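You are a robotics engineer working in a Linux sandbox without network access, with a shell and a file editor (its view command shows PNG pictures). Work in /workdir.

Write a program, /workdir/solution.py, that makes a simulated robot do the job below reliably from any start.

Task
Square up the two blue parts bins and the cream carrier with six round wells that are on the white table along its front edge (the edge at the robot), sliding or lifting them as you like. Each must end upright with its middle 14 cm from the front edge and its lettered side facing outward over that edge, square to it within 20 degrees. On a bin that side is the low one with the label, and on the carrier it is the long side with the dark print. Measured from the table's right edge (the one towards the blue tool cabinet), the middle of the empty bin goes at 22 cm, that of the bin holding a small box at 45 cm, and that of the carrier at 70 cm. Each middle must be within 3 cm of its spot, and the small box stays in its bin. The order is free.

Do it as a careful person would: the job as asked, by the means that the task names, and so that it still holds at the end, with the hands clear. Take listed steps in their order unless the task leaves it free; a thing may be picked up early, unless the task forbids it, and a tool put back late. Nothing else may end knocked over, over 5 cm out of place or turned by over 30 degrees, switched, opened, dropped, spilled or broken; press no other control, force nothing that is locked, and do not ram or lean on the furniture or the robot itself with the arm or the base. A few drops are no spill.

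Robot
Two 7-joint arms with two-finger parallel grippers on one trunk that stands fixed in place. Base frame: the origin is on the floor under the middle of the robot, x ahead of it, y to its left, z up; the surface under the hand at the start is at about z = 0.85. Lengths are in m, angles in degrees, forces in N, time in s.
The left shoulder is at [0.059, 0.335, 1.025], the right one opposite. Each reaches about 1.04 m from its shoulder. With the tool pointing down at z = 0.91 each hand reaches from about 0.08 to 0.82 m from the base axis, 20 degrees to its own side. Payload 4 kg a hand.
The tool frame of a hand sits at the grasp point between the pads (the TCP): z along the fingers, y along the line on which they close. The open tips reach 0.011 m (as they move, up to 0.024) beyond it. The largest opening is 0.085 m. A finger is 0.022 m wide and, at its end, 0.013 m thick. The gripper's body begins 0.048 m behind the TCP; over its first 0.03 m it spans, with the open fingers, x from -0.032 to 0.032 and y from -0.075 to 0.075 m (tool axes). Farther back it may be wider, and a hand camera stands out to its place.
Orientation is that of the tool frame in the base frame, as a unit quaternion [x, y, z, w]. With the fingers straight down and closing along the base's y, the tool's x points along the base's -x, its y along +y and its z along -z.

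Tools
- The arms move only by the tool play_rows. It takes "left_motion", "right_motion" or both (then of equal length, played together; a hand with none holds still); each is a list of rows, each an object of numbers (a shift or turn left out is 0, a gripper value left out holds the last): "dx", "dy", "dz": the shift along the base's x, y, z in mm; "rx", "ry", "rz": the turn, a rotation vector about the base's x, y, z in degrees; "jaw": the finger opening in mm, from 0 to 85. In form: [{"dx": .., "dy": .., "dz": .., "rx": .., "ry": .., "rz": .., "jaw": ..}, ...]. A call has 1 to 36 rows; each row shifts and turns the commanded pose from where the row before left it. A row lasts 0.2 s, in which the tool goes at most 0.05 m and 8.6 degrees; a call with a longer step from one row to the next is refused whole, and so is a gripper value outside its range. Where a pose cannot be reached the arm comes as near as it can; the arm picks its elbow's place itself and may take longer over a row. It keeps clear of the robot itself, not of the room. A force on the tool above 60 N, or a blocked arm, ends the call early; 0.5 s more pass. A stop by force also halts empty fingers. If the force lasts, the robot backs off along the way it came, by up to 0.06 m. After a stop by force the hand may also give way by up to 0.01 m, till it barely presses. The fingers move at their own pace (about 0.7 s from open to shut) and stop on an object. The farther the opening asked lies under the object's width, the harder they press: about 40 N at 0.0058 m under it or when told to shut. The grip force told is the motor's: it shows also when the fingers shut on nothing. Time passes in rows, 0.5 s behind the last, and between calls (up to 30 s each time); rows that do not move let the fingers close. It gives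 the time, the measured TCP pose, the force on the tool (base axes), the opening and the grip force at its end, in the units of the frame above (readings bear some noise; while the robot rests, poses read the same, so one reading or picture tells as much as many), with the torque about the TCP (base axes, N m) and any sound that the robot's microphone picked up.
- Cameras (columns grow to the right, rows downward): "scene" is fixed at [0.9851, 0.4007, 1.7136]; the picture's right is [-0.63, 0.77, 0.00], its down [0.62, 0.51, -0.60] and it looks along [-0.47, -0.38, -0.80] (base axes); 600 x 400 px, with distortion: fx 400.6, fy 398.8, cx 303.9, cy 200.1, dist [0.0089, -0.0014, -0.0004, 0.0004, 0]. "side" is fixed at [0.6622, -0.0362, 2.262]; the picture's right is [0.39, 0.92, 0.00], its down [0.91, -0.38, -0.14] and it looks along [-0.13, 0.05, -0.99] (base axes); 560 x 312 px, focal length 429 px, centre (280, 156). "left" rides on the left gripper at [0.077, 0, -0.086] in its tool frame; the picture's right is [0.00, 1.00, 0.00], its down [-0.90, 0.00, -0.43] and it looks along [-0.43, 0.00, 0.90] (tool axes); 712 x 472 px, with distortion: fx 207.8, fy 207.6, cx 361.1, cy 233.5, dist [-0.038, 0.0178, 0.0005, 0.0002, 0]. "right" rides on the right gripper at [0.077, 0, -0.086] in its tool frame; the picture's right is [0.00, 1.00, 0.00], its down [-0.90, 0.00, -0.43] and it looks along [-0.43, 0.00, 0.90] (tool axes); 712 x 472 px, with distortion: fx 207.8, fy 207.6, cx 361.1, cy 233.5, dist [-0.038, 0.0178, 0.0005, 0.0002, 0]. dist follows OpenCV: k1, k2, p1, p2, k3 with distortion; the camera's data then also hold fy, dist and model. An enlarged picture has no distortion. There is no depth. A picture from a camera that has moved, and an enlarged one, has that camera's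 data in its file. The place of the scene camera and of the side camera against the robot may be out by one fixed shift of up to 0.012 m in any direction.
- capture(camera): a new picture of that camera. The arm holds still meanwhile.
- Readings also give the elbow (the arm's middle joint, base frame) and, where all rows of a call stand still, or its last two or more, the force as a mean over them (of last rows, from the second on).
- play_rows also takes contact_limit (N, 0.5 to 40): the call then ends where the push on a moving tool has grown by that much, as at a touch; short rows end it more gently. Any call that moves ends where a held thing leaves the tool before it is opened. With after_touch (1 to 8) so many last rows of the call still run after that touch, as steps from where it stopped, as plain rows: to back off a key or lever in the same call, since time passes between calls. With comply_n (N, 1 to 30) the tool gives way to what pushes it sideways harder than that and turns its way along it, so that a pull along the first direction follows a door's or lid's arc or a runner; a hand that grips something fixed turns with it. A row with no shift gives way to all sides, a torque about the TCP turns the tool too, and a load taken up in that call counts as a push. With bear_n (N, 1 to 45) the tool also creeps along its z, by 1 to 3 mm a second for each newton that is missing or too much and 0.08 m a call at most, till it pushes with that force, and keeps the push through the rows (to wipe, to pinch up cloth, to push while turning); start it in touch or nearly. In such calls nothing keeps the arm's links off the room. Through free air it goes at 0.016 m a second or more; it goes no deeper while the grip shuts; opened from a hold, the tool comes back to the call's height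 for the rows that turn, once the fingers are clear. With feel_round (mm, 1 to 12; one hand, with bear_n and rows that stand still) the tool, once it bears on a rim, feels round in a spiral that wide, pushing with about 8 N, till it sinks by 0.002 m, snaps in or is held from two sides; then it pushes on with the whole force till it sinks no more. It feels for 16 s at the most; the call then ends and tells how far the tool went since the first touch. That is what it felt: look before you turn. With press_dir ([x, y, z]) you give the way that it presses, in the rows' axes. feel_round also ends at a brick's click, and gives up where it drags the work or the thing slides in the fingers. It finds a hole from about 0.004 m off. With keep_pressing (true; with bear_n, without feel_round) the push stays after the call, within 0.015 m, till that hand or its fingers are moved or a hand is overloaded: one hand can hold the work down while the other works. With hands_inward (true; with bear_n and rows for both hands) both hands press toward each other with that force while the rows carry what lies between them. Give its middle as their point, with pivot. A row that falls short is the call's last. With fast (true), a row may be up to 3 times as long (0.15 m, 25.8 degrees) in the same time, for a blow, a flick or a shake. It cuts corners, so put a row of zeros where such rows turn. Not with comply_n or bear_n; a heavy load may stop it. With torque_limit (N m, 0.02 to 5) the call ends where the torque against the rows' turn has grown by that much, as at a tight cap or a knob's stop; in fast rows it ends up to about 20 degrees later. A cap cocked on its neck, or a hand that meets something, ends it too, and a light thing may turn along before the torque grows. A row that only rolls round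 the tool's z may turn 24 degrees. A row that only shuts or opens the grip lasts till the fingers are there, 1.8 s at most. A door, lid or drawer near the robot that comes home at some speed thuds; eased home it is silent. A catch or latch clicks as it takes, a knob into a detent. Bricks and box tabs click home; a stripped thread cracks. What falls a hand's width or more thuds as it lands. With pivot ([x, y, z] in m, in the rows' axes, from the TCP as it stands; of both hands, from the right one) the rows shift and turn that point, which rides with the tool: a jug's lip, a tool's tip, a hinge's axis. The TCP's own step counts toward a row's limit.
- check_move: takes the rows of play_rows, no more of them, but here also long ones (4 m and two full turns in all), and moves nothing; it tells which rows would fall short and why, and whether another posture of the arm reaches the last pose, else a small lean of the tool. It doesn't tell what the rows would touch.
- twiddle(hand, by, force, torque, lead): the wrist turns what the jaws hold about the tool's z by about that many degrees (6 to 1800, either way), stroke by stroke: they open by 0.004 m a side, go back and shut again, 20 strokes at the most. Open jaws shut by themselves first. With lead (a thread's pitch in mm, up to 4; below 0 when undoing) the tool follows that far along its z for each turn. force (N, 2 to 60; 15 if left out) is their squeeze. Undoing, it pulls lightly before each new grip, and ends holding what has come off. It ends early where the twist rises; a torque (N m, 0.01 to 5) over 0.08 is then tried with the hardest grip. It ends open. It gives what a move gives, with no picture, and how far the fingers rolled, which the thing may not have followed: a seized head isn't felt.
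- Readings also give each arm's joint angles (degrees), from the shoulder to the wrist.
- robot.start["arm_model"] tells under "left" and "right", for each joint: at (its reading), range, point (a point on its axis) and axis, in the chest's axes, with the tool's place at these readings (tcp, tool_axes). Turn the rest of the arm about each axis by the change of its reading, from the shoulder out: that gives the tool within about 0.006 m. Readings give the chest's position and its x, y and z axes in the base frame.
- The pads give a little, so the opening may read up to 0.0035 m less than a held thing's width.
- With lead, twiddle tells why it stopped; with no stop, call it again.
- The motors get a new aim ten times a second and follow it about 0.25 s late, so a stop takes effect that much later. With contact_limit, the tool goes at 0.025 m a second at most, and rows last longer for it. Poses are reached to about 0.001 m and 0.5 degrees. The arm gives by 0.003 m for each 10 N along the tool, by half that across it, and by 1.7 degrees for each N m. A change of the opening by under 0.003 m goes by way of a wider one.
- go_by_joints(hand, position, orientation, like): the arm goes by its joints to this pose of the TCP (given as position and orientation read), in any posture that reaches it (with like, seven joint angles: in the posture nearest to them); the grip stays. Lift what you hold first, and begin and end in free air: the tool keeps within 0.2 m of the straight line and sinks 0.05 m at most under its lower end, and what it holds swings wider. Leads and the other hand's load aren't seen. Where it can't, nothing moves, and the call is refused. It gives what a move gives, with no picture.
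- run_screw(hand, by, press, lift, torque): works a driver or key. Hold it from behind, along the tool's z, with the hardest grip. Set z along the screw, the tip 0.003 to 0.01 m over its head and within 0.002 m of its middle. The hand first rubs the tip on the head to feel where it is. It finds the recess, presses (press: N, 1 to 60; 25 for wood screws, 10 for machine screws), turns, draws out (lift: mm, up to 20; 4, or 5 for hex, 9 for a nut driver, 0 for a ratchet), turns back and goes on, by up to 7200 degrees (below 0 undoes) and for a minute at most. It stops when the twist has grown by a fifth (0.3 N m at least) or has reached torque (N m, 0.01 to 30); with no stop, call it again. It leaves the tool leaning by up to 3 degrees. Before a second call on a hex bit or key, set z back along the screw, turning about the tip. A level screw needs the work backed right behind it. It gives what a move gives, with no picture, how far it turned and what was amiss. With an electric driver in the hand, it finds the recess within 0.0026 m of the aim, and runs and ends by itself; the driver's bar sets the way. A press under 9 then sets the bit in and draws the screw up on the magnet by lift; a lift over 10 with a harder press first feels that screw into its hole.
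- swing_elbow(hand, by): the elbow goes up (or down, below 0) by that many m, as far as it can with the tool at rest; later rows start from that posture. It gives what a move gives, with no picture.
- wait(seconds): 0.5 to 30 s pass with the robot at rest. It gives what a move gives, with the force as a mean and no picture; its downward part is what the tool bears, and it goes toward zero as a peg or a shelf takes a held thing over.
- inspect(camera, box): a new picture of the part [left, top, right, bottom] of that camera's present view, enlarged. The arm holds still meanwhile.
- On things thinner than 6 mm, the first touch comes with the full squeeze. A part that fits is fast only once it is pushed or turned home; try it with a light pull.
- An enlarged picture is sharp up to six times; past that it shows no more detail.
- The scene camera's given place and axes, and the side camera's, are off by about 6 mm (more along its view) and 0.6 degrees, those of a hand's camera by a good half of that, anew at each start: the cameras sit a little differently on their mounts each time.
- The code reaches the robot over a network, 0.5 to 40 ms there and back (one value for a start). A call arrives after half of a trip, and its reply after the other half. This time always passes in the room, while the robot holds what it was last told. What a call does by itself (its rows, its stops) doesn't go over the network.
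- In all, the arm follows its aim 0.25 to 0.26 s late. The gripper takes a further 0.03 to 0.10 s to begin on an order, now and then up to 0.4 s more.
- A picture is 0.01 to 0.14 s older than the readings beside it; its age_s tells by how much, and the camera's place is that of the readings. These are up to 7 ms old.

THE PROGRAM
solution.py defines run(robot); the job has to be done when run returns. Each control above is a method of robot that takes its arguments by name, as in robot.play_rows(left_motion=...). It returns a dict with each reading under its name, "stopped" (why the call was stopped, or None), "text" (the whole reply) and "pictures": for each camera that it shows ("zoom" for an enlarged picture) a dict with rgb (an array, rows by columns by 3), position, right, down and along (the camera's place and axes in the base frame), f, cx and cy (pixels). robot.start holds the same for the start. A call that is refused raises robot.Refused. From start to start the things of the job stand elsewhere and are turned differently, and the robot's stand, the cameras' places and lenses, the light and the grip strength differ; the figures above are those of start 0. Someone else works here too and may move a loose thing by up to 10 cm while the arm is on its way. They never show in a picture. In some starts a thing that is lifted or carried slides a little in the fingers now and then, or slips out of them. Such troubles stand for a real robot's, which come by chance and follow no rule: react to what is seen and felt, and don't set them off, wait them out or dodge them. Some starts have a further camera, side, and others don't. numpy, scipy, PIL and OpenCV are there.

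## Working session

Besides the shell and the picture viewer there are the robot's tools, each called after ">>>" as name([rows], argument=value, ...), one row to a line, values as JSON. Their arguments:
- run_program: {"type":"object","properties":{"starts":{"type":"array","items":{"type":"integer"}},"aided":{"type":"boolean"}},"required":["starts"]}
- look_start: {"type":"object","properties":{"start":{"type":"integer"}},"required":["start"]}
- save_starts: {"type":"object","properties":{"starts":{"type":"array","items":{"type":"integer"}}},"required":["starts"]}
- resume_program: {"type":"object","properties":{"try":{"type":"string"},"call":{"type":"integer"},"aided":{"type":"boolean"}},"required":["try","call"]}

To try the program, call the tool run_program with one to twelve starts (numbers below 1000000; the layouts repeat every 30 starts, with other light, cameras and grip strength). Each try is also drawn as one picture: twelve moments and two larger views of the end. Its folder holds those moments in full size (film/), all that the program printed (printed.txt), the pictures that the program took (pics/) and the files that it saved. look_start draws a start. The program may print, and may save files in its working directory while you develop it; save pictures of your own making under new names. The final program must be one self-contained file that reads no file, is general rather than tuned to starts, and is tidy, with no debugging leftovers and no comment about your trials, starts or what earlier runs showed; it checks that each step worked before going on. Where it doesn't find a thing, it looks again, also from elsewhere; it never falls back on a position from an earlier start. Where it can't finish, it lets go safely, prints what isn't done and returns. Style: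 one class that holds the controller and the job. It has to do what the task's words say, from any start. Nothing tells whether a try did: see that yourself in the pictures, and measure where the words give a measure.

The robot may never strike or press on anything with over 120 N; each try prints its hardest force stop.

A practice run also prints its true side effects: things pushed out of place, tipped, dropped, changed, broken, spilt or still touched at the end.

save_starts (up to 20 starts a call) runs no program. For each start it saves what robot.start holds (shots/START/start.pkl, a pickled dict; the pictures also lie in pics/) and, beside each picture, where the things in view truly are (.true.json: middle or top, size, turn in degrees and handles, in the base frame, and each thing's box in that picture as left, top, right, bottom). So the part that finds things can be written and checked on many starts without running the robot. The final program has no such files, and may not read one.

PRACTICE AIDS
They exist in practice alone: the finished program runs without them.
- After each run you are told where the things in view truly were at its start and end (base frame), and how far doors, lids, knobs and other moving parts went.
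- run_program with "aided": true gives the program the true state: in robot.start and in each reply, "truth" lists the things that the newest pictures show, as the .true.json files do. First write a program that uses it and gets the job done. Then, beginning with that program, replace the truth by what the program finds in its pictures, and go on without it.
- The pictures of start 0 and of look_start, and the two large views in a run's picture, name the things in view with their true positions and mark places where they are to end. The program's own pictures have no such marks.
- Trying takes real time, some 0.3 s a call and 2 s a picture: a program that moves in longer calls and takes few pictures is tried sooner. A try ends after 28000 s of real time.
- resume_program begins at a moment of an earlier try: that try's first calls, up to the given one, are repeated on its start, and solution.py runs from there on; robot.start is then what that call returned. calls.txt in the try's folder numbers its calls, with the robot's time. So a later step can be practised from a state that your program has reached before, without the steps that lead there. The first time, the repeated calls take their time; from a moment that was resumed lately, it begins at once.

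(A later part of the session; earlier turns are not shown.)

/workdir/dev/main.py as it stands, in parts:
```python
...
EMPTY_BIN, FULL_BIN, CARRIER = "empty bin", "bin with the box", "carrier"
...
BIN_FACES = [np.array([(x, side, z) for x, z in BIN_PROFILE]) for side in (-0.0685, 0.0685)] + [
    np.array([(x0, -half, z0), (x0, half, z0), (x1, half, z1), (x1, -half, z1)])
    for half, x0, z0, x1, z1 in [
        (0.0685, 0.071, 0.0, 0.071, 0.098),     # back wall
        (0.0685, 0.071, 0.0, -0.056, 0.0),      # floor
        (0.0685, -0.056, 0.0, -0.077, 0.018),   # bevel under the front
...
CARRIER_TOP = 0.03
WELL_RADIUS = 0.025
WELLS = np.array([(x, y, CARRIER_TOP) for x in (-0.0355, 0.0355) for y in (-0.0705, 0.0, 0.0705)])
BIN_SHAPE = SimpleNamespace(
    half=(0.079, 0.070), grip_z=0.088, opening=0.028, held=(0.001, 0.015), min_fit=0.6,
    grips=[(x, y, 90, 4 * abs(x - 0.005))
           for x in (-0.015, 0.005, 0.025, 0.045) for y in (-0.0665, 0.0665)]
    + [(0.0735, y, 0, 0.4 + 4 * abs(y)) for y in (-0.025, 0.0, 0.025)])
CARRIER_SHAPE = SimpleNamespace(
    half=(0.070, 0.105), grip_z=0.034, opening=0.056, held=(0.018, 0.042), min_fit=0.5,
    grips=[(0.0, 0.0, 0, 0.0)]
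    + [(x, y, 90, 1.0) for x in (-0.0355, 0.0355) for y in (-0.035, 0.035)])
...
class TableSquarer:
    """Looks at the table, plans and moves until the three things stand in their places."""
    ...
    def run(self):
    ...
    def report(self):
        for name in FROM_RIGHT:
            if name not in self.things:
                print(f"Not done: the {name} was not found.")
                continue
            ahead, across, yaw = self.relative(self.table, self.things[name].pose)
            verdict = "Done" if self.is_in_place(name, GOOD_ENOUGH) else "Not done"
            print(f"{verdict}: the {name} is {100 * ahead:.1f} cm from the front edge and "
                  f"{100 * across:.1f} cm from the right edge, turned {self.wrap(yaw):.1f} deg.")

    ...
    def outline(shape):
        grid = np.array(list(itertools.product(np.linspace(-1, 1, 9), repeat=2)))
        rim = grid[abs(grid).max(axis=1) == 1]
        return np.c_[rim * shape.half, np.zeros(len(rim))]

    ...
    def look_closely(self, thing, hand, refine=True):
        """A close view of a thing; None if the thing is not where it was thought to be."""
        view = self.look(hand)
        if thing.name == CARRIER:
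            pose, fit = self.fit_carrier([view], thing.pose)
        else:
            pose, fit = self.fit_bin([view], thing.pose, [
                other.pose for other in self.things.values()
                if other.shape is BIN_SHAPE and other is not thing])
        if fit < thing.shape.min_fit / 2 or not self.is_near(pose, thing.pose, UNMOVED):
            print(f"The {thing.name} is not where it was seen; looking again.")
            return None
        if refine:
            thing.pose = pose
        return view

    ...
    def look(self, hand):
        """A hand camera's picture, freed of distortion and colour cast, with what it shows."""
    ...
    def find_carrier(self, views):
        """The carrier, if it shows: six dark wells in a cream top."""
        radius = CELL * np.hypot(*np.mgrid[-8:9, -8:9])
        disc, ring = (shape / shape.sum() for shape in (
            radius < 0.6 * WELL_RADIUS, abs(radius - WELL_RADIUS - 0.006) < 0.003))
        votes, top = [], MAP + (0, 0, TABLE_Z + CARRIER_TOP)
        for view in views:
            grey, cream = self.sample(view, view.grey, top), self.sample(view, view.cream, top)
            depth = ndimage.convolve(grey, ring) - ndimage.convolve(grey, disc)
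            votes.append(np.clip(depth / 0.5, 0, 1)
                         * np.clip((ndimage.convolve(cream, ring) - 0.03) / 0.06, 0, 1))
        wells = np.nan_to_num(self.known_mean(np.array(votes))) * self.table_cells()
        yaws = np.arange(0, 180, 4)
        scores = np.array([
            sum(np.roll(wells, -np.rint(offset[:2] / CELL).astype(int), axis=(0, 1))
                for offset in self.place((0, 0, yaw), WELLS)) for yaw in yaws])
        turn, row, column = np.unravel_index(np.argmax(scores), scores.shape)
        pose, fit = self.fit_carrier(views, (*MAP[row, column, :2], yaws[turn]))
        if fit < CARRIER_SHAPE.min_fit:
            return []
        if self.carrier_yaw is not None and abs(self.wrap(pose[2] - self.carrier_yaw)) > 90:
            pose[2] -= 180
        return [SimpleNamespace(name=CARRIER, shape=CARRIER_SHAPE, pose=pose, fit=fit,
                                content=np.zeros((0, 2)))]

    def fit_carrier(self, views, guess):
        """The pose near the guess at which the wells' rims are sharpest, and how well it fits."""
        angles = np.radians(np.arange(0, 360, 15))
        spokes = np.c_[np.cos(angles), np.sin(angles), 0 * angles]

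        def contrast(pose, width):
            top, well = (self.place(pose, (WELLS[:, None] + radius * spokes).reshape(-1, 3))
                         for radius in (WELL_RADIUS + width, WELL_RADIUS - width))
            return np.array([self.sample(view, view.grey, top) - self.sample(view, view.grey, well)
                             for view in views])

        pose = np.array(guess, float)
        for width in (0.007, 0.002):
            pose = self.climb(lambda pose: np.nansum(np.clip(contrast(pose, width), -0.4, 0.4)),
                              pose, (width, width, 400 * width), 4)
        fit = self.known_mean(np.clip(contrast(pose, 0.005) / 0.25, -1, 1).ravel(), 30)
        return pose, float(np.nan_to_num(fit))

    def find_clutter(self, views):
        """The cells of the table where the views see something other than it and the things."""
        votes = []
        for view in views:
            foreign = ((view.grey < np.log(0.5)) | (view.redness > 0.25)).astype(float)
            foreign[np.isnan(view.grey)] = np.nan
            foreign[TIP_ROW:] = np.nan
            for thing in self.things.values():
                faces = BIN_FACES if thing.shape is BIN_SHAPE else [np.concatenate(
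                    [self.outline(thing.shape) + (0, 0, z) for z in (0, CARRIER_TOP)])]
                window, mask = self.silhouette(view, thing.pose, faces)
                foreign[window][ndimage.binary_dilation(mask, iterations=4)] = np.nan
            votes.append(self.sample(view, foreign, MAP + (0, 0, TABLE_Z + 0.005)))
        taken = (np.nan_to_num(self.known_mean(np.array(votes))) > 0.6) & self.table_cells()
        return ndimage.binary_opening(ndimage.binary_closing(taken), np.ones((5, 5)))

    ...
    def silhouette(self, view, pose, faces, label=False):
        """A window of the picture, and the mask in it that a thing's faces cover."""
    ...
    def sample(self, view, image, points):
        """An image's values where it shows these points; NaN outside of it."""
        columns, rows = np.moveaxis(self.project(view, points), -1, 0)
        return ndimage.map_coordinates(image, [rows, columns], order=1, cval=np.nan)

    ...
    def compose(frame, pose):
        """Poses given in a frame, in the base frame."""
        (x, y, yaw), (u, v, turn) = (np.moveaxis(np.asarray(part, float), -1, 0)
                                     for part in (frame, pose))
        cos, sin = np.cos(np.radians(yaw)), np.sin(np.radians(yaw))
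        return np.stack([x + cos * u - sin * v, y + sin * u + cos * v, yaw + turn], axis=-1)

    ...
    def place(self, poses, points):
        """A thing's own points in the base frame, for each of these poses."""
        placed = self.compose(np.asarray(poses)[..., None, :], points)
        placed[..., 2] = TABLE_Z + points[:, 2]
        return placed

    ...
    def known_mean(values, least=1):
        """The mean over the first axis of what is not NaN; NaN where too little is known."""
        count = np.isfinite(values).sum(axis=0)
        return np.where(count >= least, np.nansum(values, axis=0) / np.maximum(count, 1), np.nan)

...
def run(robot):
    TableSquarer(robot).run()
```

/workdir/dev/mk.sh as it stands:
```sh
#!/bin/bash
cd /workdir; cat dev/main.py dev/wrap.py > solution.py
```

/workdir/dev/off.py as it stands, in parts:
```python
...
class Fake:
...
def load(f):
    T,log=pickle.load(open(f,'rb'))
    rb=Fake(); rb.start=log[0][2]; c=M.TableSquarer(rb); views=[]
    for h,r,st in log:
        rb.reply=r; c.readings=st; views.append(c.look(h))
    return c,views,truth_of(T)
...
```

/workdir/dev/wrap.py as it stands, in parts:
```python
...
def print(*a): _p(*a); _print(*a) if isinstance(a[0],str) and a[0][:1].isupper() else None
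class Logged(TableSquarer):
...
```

```bash
cd /workdir && python - <<'E'
s=open('dev/main.py').read()
def rep(a,b):
    global s
    assert s.count(a)==1,(s.count(a),a); s=s.replace(a,b)
rep('''WELL_RADIUS = 0.025
''','''CARRIER_FACES = [np.array(list(itertools.product((-0.07, 0.07), (-0.105, 0.105), (0, CARRIER_TOP))))]
WELL_RADIUS = 0.025
''')
rep('''    half=(0.079, 0.070), grip_z=0.088, opening=0.028, held=(0.001, 0.015), min_fit=0.6,
''','''    faces=BIN_FACES, half=(0.079, 0.070), min_fit=0.6,
    grip_z=0.088, opening=0.028, held=(0.001, 0.015),
''')
rep('''    half=(0.070, 0.105), grip_z=0.034, opening=0.056, held=(0.018, 0.042), min_fit=0.5,
''','''    faces=[CARRIER_BLOCK], half=(0.070, 0.105), min_fit=0.5,
    grip_z=0.034, opening=0.056, held=(0.018, 0.042),
''')
rep('''CARRIER_FACES = [np.array(list(itertools.product((-0.07, 0.07), (-0.105, 0.105), (0, CARRIER_TOP))))]
''','''CARRIER_BLOCK = np.array(list(itertools.product((-0.07, 0.07), (-0.105, 0.105), (0, CARRIER_TOP))))
''')
rep('''                faces = BIN_FACES if thing.shape is BIN_SHAPE else [np.concatenate(
                    [self.outline(thing.shape) + (0, 0, z) for z in (0, CARRIER_TOP)])]
                window, mask = self.silhouette(view, thing.pose, faces)
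''','''                window, mask = self.silhouette(view, thing.pose, thing.shape.faces)
''')
rep('''        fit = self.known_mean(np.clip(contrast(pose, 0.005) / 0.25, -1, 1).ravel(), 30)
        return pose, float(np.nan_to_num(fit))
''','''        rims = self.known_mean(np.clip(contrast(pose, 0.005) / 0.25, -1, 1).ravel(), 30)
        return pose, float(np.nan_to_num(rims - 3 * self.cream_beside(views, pose)))

    def cream_beside(self, views, pose):
        """The share of cream just outside the carrier's outline: large if that is a well off."""
        band = []
        for view in views:
            window, mask = self.silhouette(view, pose, CARRIER_SHAPE.faces)
            distance = ndimage.distance_transform_edt(~mask)
            band.extend(view.cream[window][(distance > 5) & (distance < 12) & mask.any()])
        return self.known_mean(self.creaminess(np.array(band)))

    @staticmethod
    def creaminess(tint):
        return np.clip((tint - 0.03) / 0.06, 0, 1)
''')
rep('''            votes.append(np.clip(depth / 0.5, 0, 1)
                         * np.clip((ndimage.convolve(cream, ring) - 0.03) / 0.06, 0, 1))
''','''            votes.append(np.clip(depth / 0.5, 0, 1)
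                         * self.creaminess(ndimage.convolve(cream, ring)))
''')
open('dev/main.py','w').write(s)
E
awk 'length>100{print FILENAME": "FNR": "$0}' dev/main.py
cat > dev/spill2.py <<'E'
# carrier fit (new) on the logged surveys and close looks
import sys,glob,re,pickle,numpy as np
sys.path.insert(0,'dev')
import main as M
from off import Fake,truth_of
from multiprocessing import Pool
def job(d):
    L=pickle.load(open(d+'/log.pkl','rb')); out=[]; V=[]
    me=L[-1][3]
    for hand,r,st,_,things in L:
        rb=Fake(); rb.start=st; rb.reply=r; c=M.TableSquarer(rb); c.mount_error=me
        V.append((c.look(hand),things))
    i=0
    while i<len(L):
        v,things=V[i]
        if v.tcp[2]>1.16 and i+4<len(L) and all(x[0].tcp[2]>1.16 for x in V[i:i+4]):
            vs=[x[0] for x in V[i:i+4]]; after=V[i+4][1]; i+=4
            if M.CARRIER in after:
                p,f=c.fit_carrier(vs,after[M.CARRIER]); out.append(('survey',d,i,f,c.cream_beside(vs,p)))
        else: i+=1
    for l in open(d+'/dev.txt'):
        m=re.match(r'  close carri (\w+) .*fit (\S+).* pic (\d+)',l)
        if m:
            v,things=V[int(m[3])-1]; p,f=c.fit_carrier([v],things[M.CARRIER]); out.append(('close',d,int(m[3]),f,c.cream_beside([v],p)))
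    return out
with Pool(6) as P: R=sum(P.map(job,[d for d in sorted(glob.glob('runs/0*')) if glob.glob(d+'/dev.txt')]),[])
for k in ('survey','close'):
    S=sorted([r for r in R if r[0]==k],key=lambda r:r[3]); print(k,len(S))
    for r in S[:6]: print('  ',r[1],r[2],'%.2f %.3f'%r[3:])
    print('  max spill',max(r[4] for r in S))
E
python dev/spill2.py
```

```text
survey 208
   runs/008_start7 32 0.63 0.124
   runs/013_start19 21 0.64 0.105
   runs/008_start7 38 0.64 0.120
   runs/013_start19 27 0.65 0.115
   runs/008_start7 26 0.71 0.096
   runs/014_start31 29 0.72 0.092
  max spill 0.1238154055561479
close 168
   runs/010_start13 11 0.78 0.000
   runs/008_start5 11 0.78 0.000
   runs/010_start17 17 0.82 0.000
   runs/008_start3 17 0.83 0.000
   runs/008_start6 17 0.84 0.000
   runs/008_start7 28 0.87 0.000
  max spill 0.03879144638521025
```

```bash
cd /workdir && python - <<'E'
s=open('dev/main.py').read()
def rep(a,b):
    global s
    assert s.count(a)==1,(s.count(a),a); s=s.replace(a,b)
rep('''        rims = self.known_mean(np.clip(contrast(pose, 0.005) / 0.25, -1, 1).ravel(), 30)
        return pose, float(np.nan_to_num(rims - 3 * self.cream_beside(views, pose)))

    def cream_beside(self, views, pose):
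        """The share of cream just outside the carrier's outline: large if that is a well off."""
        band = []
        for view in views:
            window, mask = self.silhouette(view, pose, CARRIER_SHAPE.faces)
            distance = ndimage.distance_transform_edt(~mask)
            band.extend(view.cream[window][(distance > 5) & (distance < 12) & mask.any()])
        return self.known_mean(self.creaminess(np.array(band)))
''','''        fit = self.known_mean(np.clip(contrast(pose, 0.005) / 0.25, -1, 1).ravel(), 30)
        return pose, float(np.nan_to_num(fit))

    def cream_beside(self, view, pose):
        """The share of cream just outside the carrier's outline: large if it is one well off."""
        window, mask = self.silhouette(view, pose, CARRIER_SHAPE.faces)
        distance = ndimage.distance_transform_edt(~mask)
        band = view.cream[window][(distance > 5) & (distance < 12)]
        return np.nan_to_num(self.known_mean(self.creaminess(band)))
''')
rep('''            pose, fit = self.fit_carrier([view], thing.pose)
''','''            pose, fit = self.fit_carrier([view], thing.pose)
            fit -= 3 * self.cream_beside(view, pose)
''')
open('dev/main.py','w').write(s)
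E
bash dev/mk.sh; cat >> solution.py <<'E'

_pinch=Logged.pinch; _cb=Logged.cream_beside
def _c(self,v,p):
    r=_cb(self,v,p); print('  spill %.3f'%r); return r
def _pi(self,thing,grip):
    if thing.name==CARRIER:
        k=self._k=getattr(self,'_k',-1)+1
        self.failed_grips=[]
        if k<4:
            sh=[(0,0.0705,0),(0,-0.0705,0),(0.071,0,0),(-0.071,0,0)][k]
            thing.pose=self.compose(thing.pose,sh); print('Corrupt',sh)
    return _pinch(self,thing,grip)
Logged.pinch=_pi; Logged.cream_beside=_c
E
```

```text
(no output)
```

>>> run_program(starts=[28,27,6], aided=true)

```text
start 28: the program ran to its end; ended at 309 s after 192 calls; force stops 0; side effects: none; picture: runs/018_start28/film.png
truly, at the start (base frame, m): blue parts bin middle [0.564, -0.055, 0.899], turned -40.0 degrees; white table top [1.003, 0.257, 0.85], turned -90.0 degrees; blue parts bin middle [0.606, -0.283, 0.899], turned -163.0 degrees; cylinder carrier middle [0.62, 0.354, 0.865], turned -40.0 degrees; small screw box middle [0.555, -0.053, 0.894], turned -58.0 degrees; black cylinder middle [0.76, 0.067, 0.909], turned 21.0 degrees; black cylinder middle [0.81, 0.12, 0.909], turned -16.0 degrees
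truly, at the end (base frame, m): blue parts bin middle [0.426, 0.023, 0.899], turned -90.0 degrees; white table top [1.003, 0.257, 0.85], turned -90.0 degrees; blue parts bin middle [0.429, -0.206, 0.899], turned -90.0 degrees; cylinder carrier middle [0.426, 0.273, 0.865], turned -90.0 degrees; emergency stop button middle [0.637, 0.686, 0.995], slid to 0.0 (shut 0.0, open 0.005); small screw box middle [0.423, 0.034, 0.894], turned -109.0 degrees
truly, parts that move: emergency stop button slides from 0 (shut) to 5 (open) mm: 0 at the start, 0 to 0 on the way, 0 at the end; loose back film margin turns from -100 (shut) to 100 (open) degrees: -0 at the start, -0 to -0 on the way, -0 at the end; loose front film margin turns from -100 (shut) to 100 (open) degrees: 0.1 at the start, 0.1 to 0.1 on the way, 0.1 at the end
Corrupt (0, 0.0705, 0)
Corrupt (0, -0.0705, 0)
Corrupt (0.071, 0, 0)
The carrier is not where it was seen; looking again.
Corrupt (-0.071, 0, 0)
The carrier is not where it was seen; looking again.
Done: the bin with the box is 13.7 cm from the front edge and 45.1 cm from the right edge, turned 0.4 deg.
Done: the empty bin is 13.8 cm from the front edge and 22.1 cm from the right edge, turned -0.8 deg.
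Done: the carrier is 13.6 cm from the front edge and 69.9 cm from the right edge, turned 0.2 deg.

start 27: the program ran to its end; ended at 304 s after 182 calls; force stops 0; side effects: none; picture: runs/018_start27/film.png
truly, at the start (base frame, m): blue parts bin middle [0.614, -0.055, 0.899], turned -40.0 degrees; white table top [1.053, 0.257, 0.85], turned -90.0 degrees; blue parts bin middle [0.712, -0.355, 0.899], turned 161.0 degrees; cylinder carrier middle [0.652, 0.312, 0.865], turned -40.0 degrees; small screw box middle [0.605, -0.053, 0.894], turned -58.0 degrees
truly, at the end (base frame, m): blue parts bin middle [0.479, 0.02, 0.899], turned -90.0 degrees; white table top [1.053, 0.257, 0.85], turned -90.0 degrees; blue parts bin middle [0.477, -0.205, 0.899], turned -90.0 degrees; cylinder carrier middle [0.479, 0.27, 0.865], turned -90.0 degrees; emergency stop button middle [0.687, 0.686, 0.995], slid to 0.0 (shut 0.0, open 0.005)
truly, parts that move: emergency stop button slides from 0 (shut) to 5 (open) mm: 0 at the start, 0 to 0 on the way, 0 at the end; loose front film margin turns from -100 (shut) to 100 (open) degrees: 0.1 at the start, 0.1 to 0.1 on the way, 0.1 at the end
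Corrupt (0, 0.0705, 0)
Corrupt (0, -0.0705, 0)
Corrupt (0.071, 0, 0)
The carrier is not where it was seen; looking again.
Corrupt (-0.071, 0, 0)
The carrier is not where it was seen; looking again.
Done: the bin with the box is 13.7 cm from the front edge and 44.8 cm from the right edge, turned 0.0 deg.
Done: the empty bin is 13.6 cm from the front edge and 22.5 cm from the right edge, turned -1.1 deg.
Done: the carrier is 13.9 cm from the front edge and 69.7 cm from the right edge, turned 0.3 deg.

start 6: the program ran to its end; ended at 305 s after 191 calls; force stops 0; side effects: none; picture: runs/018_start6/film.png
truly, at the start (base frame, m): blue parts bin middle [0.564, -0.005, 0.899], turned -40.0 degrees; white table top [1.003, 0.307, 0.85], turned -90.0 degrees; blue parts bin middle [0.656, -0.218, 0.899], turned -80.0 degrees; cylinder carrier middle [0.598, 0.363, 0.865], turned -40.0 degrees; small screw box middle [0.555, -0.003, 0.894], turned -58.0 degrees
truly, at the end (base frame, m): blue parts bin middle [0.43, 0.074, 0.899], turned -91.0 degrees; white table top [1.003, 0.307, 0.85], turned -90.0 degrees; blue parts bin middle [0.425, -0.157, 0.899], turned -90.0 degrees; cylinder carrier middle [0.429, 0.321, 0.865], turned -90.0 degrees; small screw box middle [0.426, 0.082, 0.894], turned -109.0 degrees
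truly, parts that move: emergency stop button slides from 0 (shut) to 5 (open) mm: 0 at the start, 0 to 0 on the way, 0 at the end; loose front film margin turns from -100 (shut) to 100 (open) degrees: 0.1 at the start, 0.1 to 0.1 on the way, 0.1 at the end
Corrupt (0, 0.0705, 0)
Corrupt (0, -0.0705, 0)
Corrupt (0.071, 0, 0)
The carrier is not where it was seen; looking again.
Corrupt (-0.071, 0, 0)
The carrier is not where it was seen; looking again.
Done: the bin with the box is 14.0 cm from the front edge and 45.4 cm from the right edge, turned -0.8 deg.
Done: the empty bin is 13.4 cm from the front edge and 22.1 cm from the right edge, turned -0.4 deg.
Done: the carrier is 13.9 cm from the front edge and 70.0 cm from the right edge, turned 0.3 deg.
```

```bash
cd /workdir && for d in runs/018_*; do echo == $d; grep -A3 "Corrupt" $d/dev.txt | cut -c1-160;  grep -A4 "Corrupt" $d/dev.txt | grep "close" | cut -c1-160; grep spill $d/dev.txt | tr '\n' ' '; echo; done
```

```text
== runs/018_start27
Corrupt (0, 0.0705, 0)
    gap 0.0565 F [-0.2, 0.2, 0.9] T [0.01, -0.01, 0.0] z 0.883 
  spill 0.000
  close carri True d [-3.2 -8.5  5.1] fit 0.66 e [-53.6  44.7   0.1] pic 17
--
Corrupt (0, -0.0705, 0)
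    gap 0.0558 F [0.2, 0.5, -0.2] T [0.01, 0.01, -0.03] z 0.882 
  spill 0.000
  close carri True d [0.5 1.  0.1] fit 0.58 e [  1.1 -70.1  -0.6] pic 34
--
Corrupt (0.071, 0, 0)
    gap 0.0562 F [-0.2, 0.7, -1.0] T [-0.01, 0.0, 0.0] z 0.885 
  spill 0.280
The carrier is not where it was seen; looking again.
--
Corrupt (-0.071, 0, 0)
    gap 0.0559 F [-0.9, 0.2, -0.3] T [0.01, 0.0, 0.0] z 0.885 
  spill 0.291
The carrier is not where it was seen; looking again.
  close carri True d [-3.2 -8.5  5.1] fit 0.66 e [-53.6  44.7   0.1] pic 17
  close carri True d [0.5 1.  0.1] fit 0.58 e [  1.1 -70.1  -0.6] pic 34
  close carri False d [-0.1  0.   0.5] fit 0.29 e [72.1  1.2 -0.2] pic 45
  close carri False d [-2.1 -1.5  1. ] fit 0.35 e [-70.6  -0.7  -0.1] pic 51
  spill 0.000   spill 0.000   spill 0.000   spill 0.000   spill 0.002   spill 0.000   spill 0.004   spill 0.000   spill 0.280   spill 0.000   spill 0.291   spill 0.000   spill 0.000   spill 0.002 
== runs/018_start28
Corrupt (0, 0.0705, 0)
    gap 0.0565 F [0.1, 0.9, 0.0] T [0.01, 0.0, 0.02] z 0.888 
  spill 0.000
  close carri True d [-1.  -2.9  2. ] fit 0.74 e [-50.7  45.7   0.4] pic 17
--
Corrupt (0, -0.0705, 0)
    gap 0.0562 F [-0.5, -0.7, -0.7] T [0.0, 0.01, -0.02] z 0.885 
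  spill 0.000
  close carri True d [-1.  -0.1 -0.8] fit 0.56 e [ -1.2 -66.    1.2] pic 34
--
Corrupt (0.071, 0, 0)
    gap 0.0558 F [0.1, -0.3, 0.2] T [-0.01, 0.01, 0.03] z 0.883 
  spill 0.352
The carrier is not where it was seen; looking again.
--
Corrupt (-0.071, 0, 0)
    gap 0.0561 F [-0.3, -0.3, -0.1] T [-0.01, 0.01, -0.01] z 0.885 
  spill 0.323
The carrier is not where it was seen; looking again.
  close carri True d [-1.  -2.9  2. ] fit 0.74 e [-50.7  45.7   0.4] pic 17
  close carri True d [-1.  -0.1 -0.8] fit 0.56 e [ -1.2 -66.    1.2] pic 34
  close carri False d [ 4.5 -0.5 -4. ] fit 0.31 e [72.3 -3.4 -0.8] pic 45
  close carri False d [-3.5  0.5  0. ] fit 0.27 e [-68.4   0.7  -0.4] pic 51
  spill 0.000   spill 0.000   spill 0.000   spill 0.000   spill 0.001   spill 0.000   spill 0.002   spill 0.001   spill 0.352   spill 0.002   spill 0.323   spill 0.001   spill 0.000   spill 0.004 
== runs/018_start6
Corrupt (0, 0.0705, 0)
    gap 0.0563 F [0.1, -1.0, 0.1] T [0.0, -0.04, 0.03] z 0.883 
  spill 0.000
  close carri True d [-7.8 -4.1  5.4] fit 0.68 e [-53.2  43.    0.3] pic 17
--
Corrupt (0, -0.0705, 0)
    gap 0.0563 F [-0.8, -0.2, -0.6] T [0.02, 0.0, 0.0] z 0.884 
  spill 0.000
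  close carri True d [-2.2 -1.8 -2.1] fit 0.58 e [  0.4 -69.2   0.1] pic 34
--
Corrupt (0.071, 0, 0)
    gap 0.0560 F [-0.2, 0.4, 0.5] T [-0.02, 0.0, 0.0] z 0.888 
    gap 0.0560 F [0.4, -0.7, 0.6] T [-0.03, 0.02, -0.02] z 0.883 
  spill 0.281
--
Corrupt (-0.071, 0, 0)
    gap 0.0560 F [-0.5, -0.8, 0.6] T [-0.01, 0.01, 0.0] z 0.886 
    gap 0.0560 F [0.4, -0.2, 0.7] T [0.02, -0.01, 0.01] z 0.884 
  spill 0.294
  close carri True d [-7.8 -4.1  5.4] fit 0.68 e [-53.2  43.    0.3] pic 17
  close carri True d [-2.2 -1.8 -2.1] fit 0.58 e [  0.4 -69.2   0.1] pic 34
  spill 0.000   spill 0.000   spill 0.000   spill 0.000   spill 0.001   spill 0.000   spill 0.011   spill 0.001   spill 0.281   spill 0.000   spill 0.294   spill 0.000   spill 0.000   spill 0.004 
```

```bash
cd /workdir && cat > dev/spill3.py <<'E'
import sys,glob,re,pickle,numpy as np
sys.path.insert(0,'dev')
import main as M
from off import Fake,truth_of
from multiprocessing import Pool
def edge(c,v,pose):
    rim=c.outline(M.CARRIER_SHAPE); out=rim/np.r_[M.CARRIER_SHAPE.half,1]; out=np.where(abs(out)>0.99,np.sign(out),0)
    inside=c.sample(v,v.cream,c.place(pose,rim-0.005*out+(0,0,M.CARRIER_TOP)))
    outside=np.minimum(*[c.sample(v,v.cream,c.place(pose,rim+0.005*out+(0,0,z))) for z in (0,M.CARRIER_TOP)])
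    e=np.clip((inside-outside)/0.06,0,1)
    return c.known_mean(e),np.isfinite(e).sum(),np.nanmedian(inside),np.nanmedian(outside)
def job(d):
    L=pickle.load(open(d+'/log.pkl','rb')); out=[]
    for l in open(d+'/dev.txt'):
        m=re.match(r'  close carri (\w+) .*fit (\S+).* pic (\d+)',l)
        if m:
            hand,r,st,me,things=L[int(m[3])-1]
            rb=Fake(); rb.start=st; rb.reply=r; c=M.TableSquarer(rb); c.mount_error=me; v=c.look(hand)
            p,f=c.fit_carrier([v],things[M.CARRIER])
            bad='018' in d and int(m[3]) in (17,34,45,51) and v.tcp[2]<0.95
            out.append((d[5:],int(m[3]),bad,round(v.tcp[2],2),f,*edge(c,v,p)))
    return out
with Pool(6) as P: R=sum(P.map(job,[d for d in sorted(glob.glob('runs/0*')) if glob.glob(d+'/dev.txt')]),[])
print(len(R))
for r in sorted(R,key=lambda r:r[5])[:34]: print(*r[:4],'fit %.2f edge %.2f n %d in %.2f out %.2f'%r[4:])
print('bad:')
for r in R:
    if r[2]: print(*r[:4],'fit %.2f edge %.2f n %d in %.2f out %.2f'%r[4:])
E
python dev/spill3.py
```

```text
210
018_start27 51 True 0.88 fit 0.35 edge 0.31 n 16 in 0.04 out -0.01
018_start28 51 True 0.88 fit 0.27 edge 0.33 n 15 in 0.06 out -0.03
018_start27 45 True 0.89 fit 0.29 edge 0.34 n 17 in 0.02 out -0.01
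018_start27 17 True 0.88 fit 0.66 edge 0.37 n 16 in -0.00 out -0.12
018_start6 51 True 0.88 fit 0.24 edge 0.42 n 17 in 0.04 out -0.02
018_start28 45 True 0.88 fit 0.31 edge 0.42 n 10 in 0.10 out 0.00
018_start6 45 True 0.88 fit 0.30 edge 0.47 n 17 in 0.02 out -0.02
018_start6 17 True 0.88 fit 0.68 edge 0.47 n 16 in -0.01 out -0.12
018_start28 34 True 0.89 fit 0.56 edge 0.61 n 24 in -0.01 out -0.12
018_start27 34 True 0.88 fit 0.58 edge 0.65 n 25 in -0.01 out -0.13
018_start6 34 True 0.88 fit 0.58 edge 0.66 n 21 in -0.03 out -0.13
008_start5 11 False 0.89 fit 0.78 edge 0.75 n 16 in -0.02 out -0.12
010_start13 11 False 0.89 fit 0.78 edge 0.76 n 17 in 0.06 out -0.06
014_start21 36 False 0.88 fit 0.93 edge 0.80 n 18 in 0.01 out -0.12
010_start17 17 False 0.88 fit 0.82 edge 0.81 n 16 in -0.01 out -0.13
018_start28 17 True 0.89 fit 0.74 edge 0.83 n 11 in 0.00 out -0.13
008_start3 17 False 0.88 fit 0.83 edge 0.87 n 14 in -0.01 out -0.13
008_start6 17 False 0.88 fit 0.84 edge 0.90 n 16 in -0.00 out -0.14
009_start16 17 False 0.88 fit 0.99 edge 0.91 n 17 in 0.00 out -0.13
008_start7 28 False 0.88 fit 0.87 edge 0.92 n 13 in -0.00 out -0.13
018_start28 44 False 1.01 fit 1.00 edge 0.92 n 24 in 0.13 out -0.01
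018_start28 50 False 1.01 fit 1.00 edge 0.94 n 25 in 0.12 out -0.01
009_start11 17 False 0.88 fit 0.94 edge 0.94 n 16 in 0.02 out -0.11
014_start31 31 False 0.88 fit 0.96 edge 0.95 n 15 in 0.00 out -0.12
010_start14 20 False 0.89 fit 0.99 edge 0.95 n 18 in 0.01 out -0.12
008_start2 22 False 1.01 fit 1.00 edge 0.96 n 22 in 0.13 out -0.02
008_start7 27 False 1.01 fit 1.00 edge 0.96 n 24 in 0.12 out -0.02
009_start15 43 False 1.01 fit 0.99 edge 0.96 n 24 in 0.12 out -0.03
008_start7 39 False 1.01 fit 1.00 edge 0.96 n 25 in 0.12 out -0.03
009_start15 32 False 1.01 fit 1.00 edge 0.96 n 25 in 0.12 out -0.01
018_start28 16 False 1.01 fit 1.00 edge 0.96 n 24 in 0.12 out -0.02
008_start10 16 False 1.01 fit 1.00 edge 0.96 n 24 in 0.11 out -0.01
018_start28 56 False 1.01 fit 1.00 edge 0.96 n 24 in 0.13 out -0.01
010_start18 52 False 1.01 fit 1.00 edge 0.96 n 24 in 0.12 out -0.01
bad:
018_start27 17 True 0.88 fit 0.66 edge 0.37 n 16 in -0.00 out -0.12
018_start27 34 True 0.88 fit 0.58 edge 0.65 n 25 in -0.01 out -0.13
018_start27 45 True 0.89 fit 0.29 edge 0.34 n 17 in 0.02 out -0.01
018_start27 51 True 0.88 fit 0.35 edge 0.31 n 16 in 0.04 out -0.01
018_start28 17 True 0.89 fit 0.74 edge 0.83 n 11 in 0.00 out -0.13
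018_start28 34 True 0.89 fit 0.56 edge 0.61 n 24 in -0.01 out -0.12
018_start28 45 True 0.88 fit 0.31 edge 0.42 n 10 in 0.10 out 0.00
018_start28 51 True 0.88 fit 0.27 edge 0.33 n 15 in 0.06 out -0.03
018_start6 17 True 0.88 fit 0.68 edge 0.47 n 16 in -0.01 out -0.12
018_start6 34 True 0.88 fit 0.58 edge 0.66 n 21 in -0.03 out -0.13
018_start6 45 True 0.88 fit 0.30 edge 0.47 n 17 in 0.02 out -0.02
018_start6 51 True 0.88 fit 0.24 edge 0.42 n 17 in 0.04 out -0.02
```

```bash
cd /workdir && cat > dev/spill4.py <<'E'
import sys,glob,re,pickle,numpy as np
sys.path.insert(0,'dev')
import main as M
from off import Fake,truth_of
from multiprocessing import Pool
an=np.radians(np.arange(0,360,15)); sp=np.c_[np.cos(an),np.sin(an),0*an]
def job(d):
    L=pickle.load(open(d+'/log.pkl','rb')); out=[]
    for l in open(d+'/dev.txt'):
        m=re.match(r'  close carri (\w+) .*fit (\S+).* pic (\d+)',l)
        if m:
            hand,r,st,me,things=L[int(m[3])-1]
            rb=Fake(); rb.start=st; rb.reply=r; c=M.TableSquarer(rb); c.mount_error=me; v=c.look(hand)
            p,f=c.fit_carrier([v],things[M.CARRIER])
            bad='018' in d and int(m[3]) in (17,34,45,51) and v.tcp[2]<0.95
            a,b=(c.sample(v,v.grey,c.place(p,(M.WELLS[:,None]+r*sp).reshape(-1,3))) for r in (0.03,0.02))
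            w=np.clip((a-b)/0.25,-1,1).reshape(2,3,24).transpose(0,2,1).reshape(48,3)
            out.append((d[5:],int(m[3]),bad,round(v.tcp[2],2),f,c.known_mean(w),np.isfinite(w).sum(0)))
    return out
with Pool(6) as P: R=sum(P.map(job,[d for d in sorted(glob.glob('runs/0*')) if glob.glob(d+'/dev.txt')]),[])
np.set_printoptions(precision=2,suppress=True)
for r in sorted(R,key=lambda r:np.nanmin(r[5]))[:26]: print(*r[:4],'fit %.2f'%r[4],r[5],r[6])
E
python dev/spill4.py
```

```text
018_start6 45 True 0.88 fit 0.30 [ 0.43  0.1  -0.2 ] [48 18  6]
018_start27 34 True 0.88 fit 0.58 [-0.14  0.72  1.  ] [31 16 48]
018_start28 34 True 0.89 fit 0.56 [-0.1   0.61  1.  ] [33 17 48]
018_start28 17 True 0.89 fit 0.74 [ 1.    1.   -0.04] [48  7 18]
018_start6 34 True 0.88 fit 0.58 [-0.02  0.31  0.99] [28 12 48]
010_start17 49 False 1.01 fit 0.98 [1. 1. 0.] [48 48  2]
018_start27 17 True 0.88 fit 0.66 [0.91 0.49 0.05] [48 15 15]
018_start27 45 True 0.89 fit 0.29 [0.42 0.07 0.08] [48 18 10]
018_start6 17 True 0.88 fit 0.68 [0.84 0.62 0.08] [48 15 12]
018_start28 45 True 0.88 fit 0.31 [0.44 0.09 0.2 ] [48 24 11]
018_start6 33 False 1.01 fit 0.86 [0.1 1.  1. ] [17 48 48]
010_start17 17 False 0.88 fit 0.82 [0.91 0.74 0.11] [48 10  5]
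018_start27 33 False 1.01 fit 0.90 [0.13 1.   1.  ] [12 48 48]
014_start31 31 False 0.88 fit 0.96 [1.   1.   0.13] [48  7  3]
018_start6 51 True 0.88 fit 0.24 [0.28 0.16 0.21] [48 20  9]
018_start28 51 True 0.88 fit 0.27 [0.28 0.2  0.35] [48 18 11]
018_start27 51 True 0.88 fit 0.35 [0.41 0.2  0.37] [48 23 13]
008_start3 17 False 0.88 fit 0.83 [0.92 0.65 0.25] [48 10  4]
018_start28 33 False 1.01 fit 0.89 [0.32 1.   1.  ] [18 48 48]
008_start7 28 False 0.88 fit 0.87 [0.95 0.81 0.42] [48 11  7]
010_start13 11 False 0.89 fit 0.78 [0.85 0.43 0.58] [48  7  5]
009_start11 17 False 0.88 fit 0.94 [1.   1.   0.44] [48  7  7]
014_start21 36 False 0.88 fit 0.93 [0.98 0.95 0.5 ] [48  7  6]
008_start5 11 False 0.89 fit 0.78 [0.83 0.61 0.7 ] [48 12  9]
008_start6 17 False 0.88 fit 0.84 [0.88 0.69 0.68] [48 10  2]
018_start6 22 False 1.04 fit 0.90 [0.69 1.   1.  ] [30 31 31]
```

```bash
cd /workdir && cp dev/main_v2.py dev/main.py && cp dev/main_v2.py solution.py && cmp solution.py runs/017_start600023/solution.py && echo same && cat > dev/blind.py <<'E'
# degenerate pictures: must print "Not done" and return, not crash
import sys,pickle,copy,warnings,numpy as np
sys.path.insert(0,'dev')
import main as M
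from multiprocessing import Pool
import io,contextlib,traceback
L=pickle.load(open('runs/018_start28/log.pkl','rb'))[:4]
def grey(im): return np.full_like(im,120)
def black(im): return np.zeros_like(im)
def noblue(im):
    im=im.copy(); f=im.astype(float); m=np.maximum(f[...,0],f[...,1])<0.72*f[...,2]; im[m]=(165,170,195); return im
def mono(im): return np.repeat(im.mean(2,keepdims=True),3,2).astype(np.uint8)
def noise(im): return np.random.default_rng(0).integers(0,255,im.shape).astype(np.uint8)
def job(fn):
    class R:
        class Refused(Exception): pass
        start=L[0][2]; n=0; moves=0
        def capture(s,camera):
            hand,r,st,_,_=L[s.n%4]; s.n+=1; c.readings=st
            r=copy.deepcopy(r); r['pictures'][hand]['rgb']=fn(r['pictures'][hand]['rgb']); return r
        def check_move(s,**k): return {'text':'row 1 would fall short'}
        def play_rows(s,**k): s.moves+=1; return {**c.readings,'stopped':None}
    c=M.TableSquarer(R()); o=io.StringIO()
    with contextlib.redirect_stdout(o), warnings.catch_warnings():
        warnings.simplefilter('ignore')
        try: c.run()
        except Exception: print(traceback.format_exc()[-600:])
    return fn.__name__,c.robot.n,o.getvalue()
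with Pool(5) as P:
    for n,k,t in P.map(job,[grey,black,noblue,mono,noise]): print('==',n,k,'pictures'); print(t)
E
timeout 550 python dev/blind.py
```

```text
same
== grey 36 pictures
Not done: the bin with the box was not found.
Not done: the empty bin was not found.
Not done: the carrier was not found.

== black 36 pictures
Not done: the bin with the box was not found.
Not done: the empty bin was not found.
Not done: the carrier was not found.

== noblue 36 pictures
Not done: the bin with the box was not found.
Not done: the empty bin was not found.
Not done: the carrier is 33.0 cm from the front edge and 78.1 cm from the right edge, turned 49.8 deg.

== mono 36 pictures
Not done: the bin with the box was not found.
Not done: the empty bin was not found.
Not done: the carrier was not found.

== noise 36 pictures
Not done: the bin with the box was not found.
Not done: the empty bin was not found.
Not done: the carrier was not found.
```

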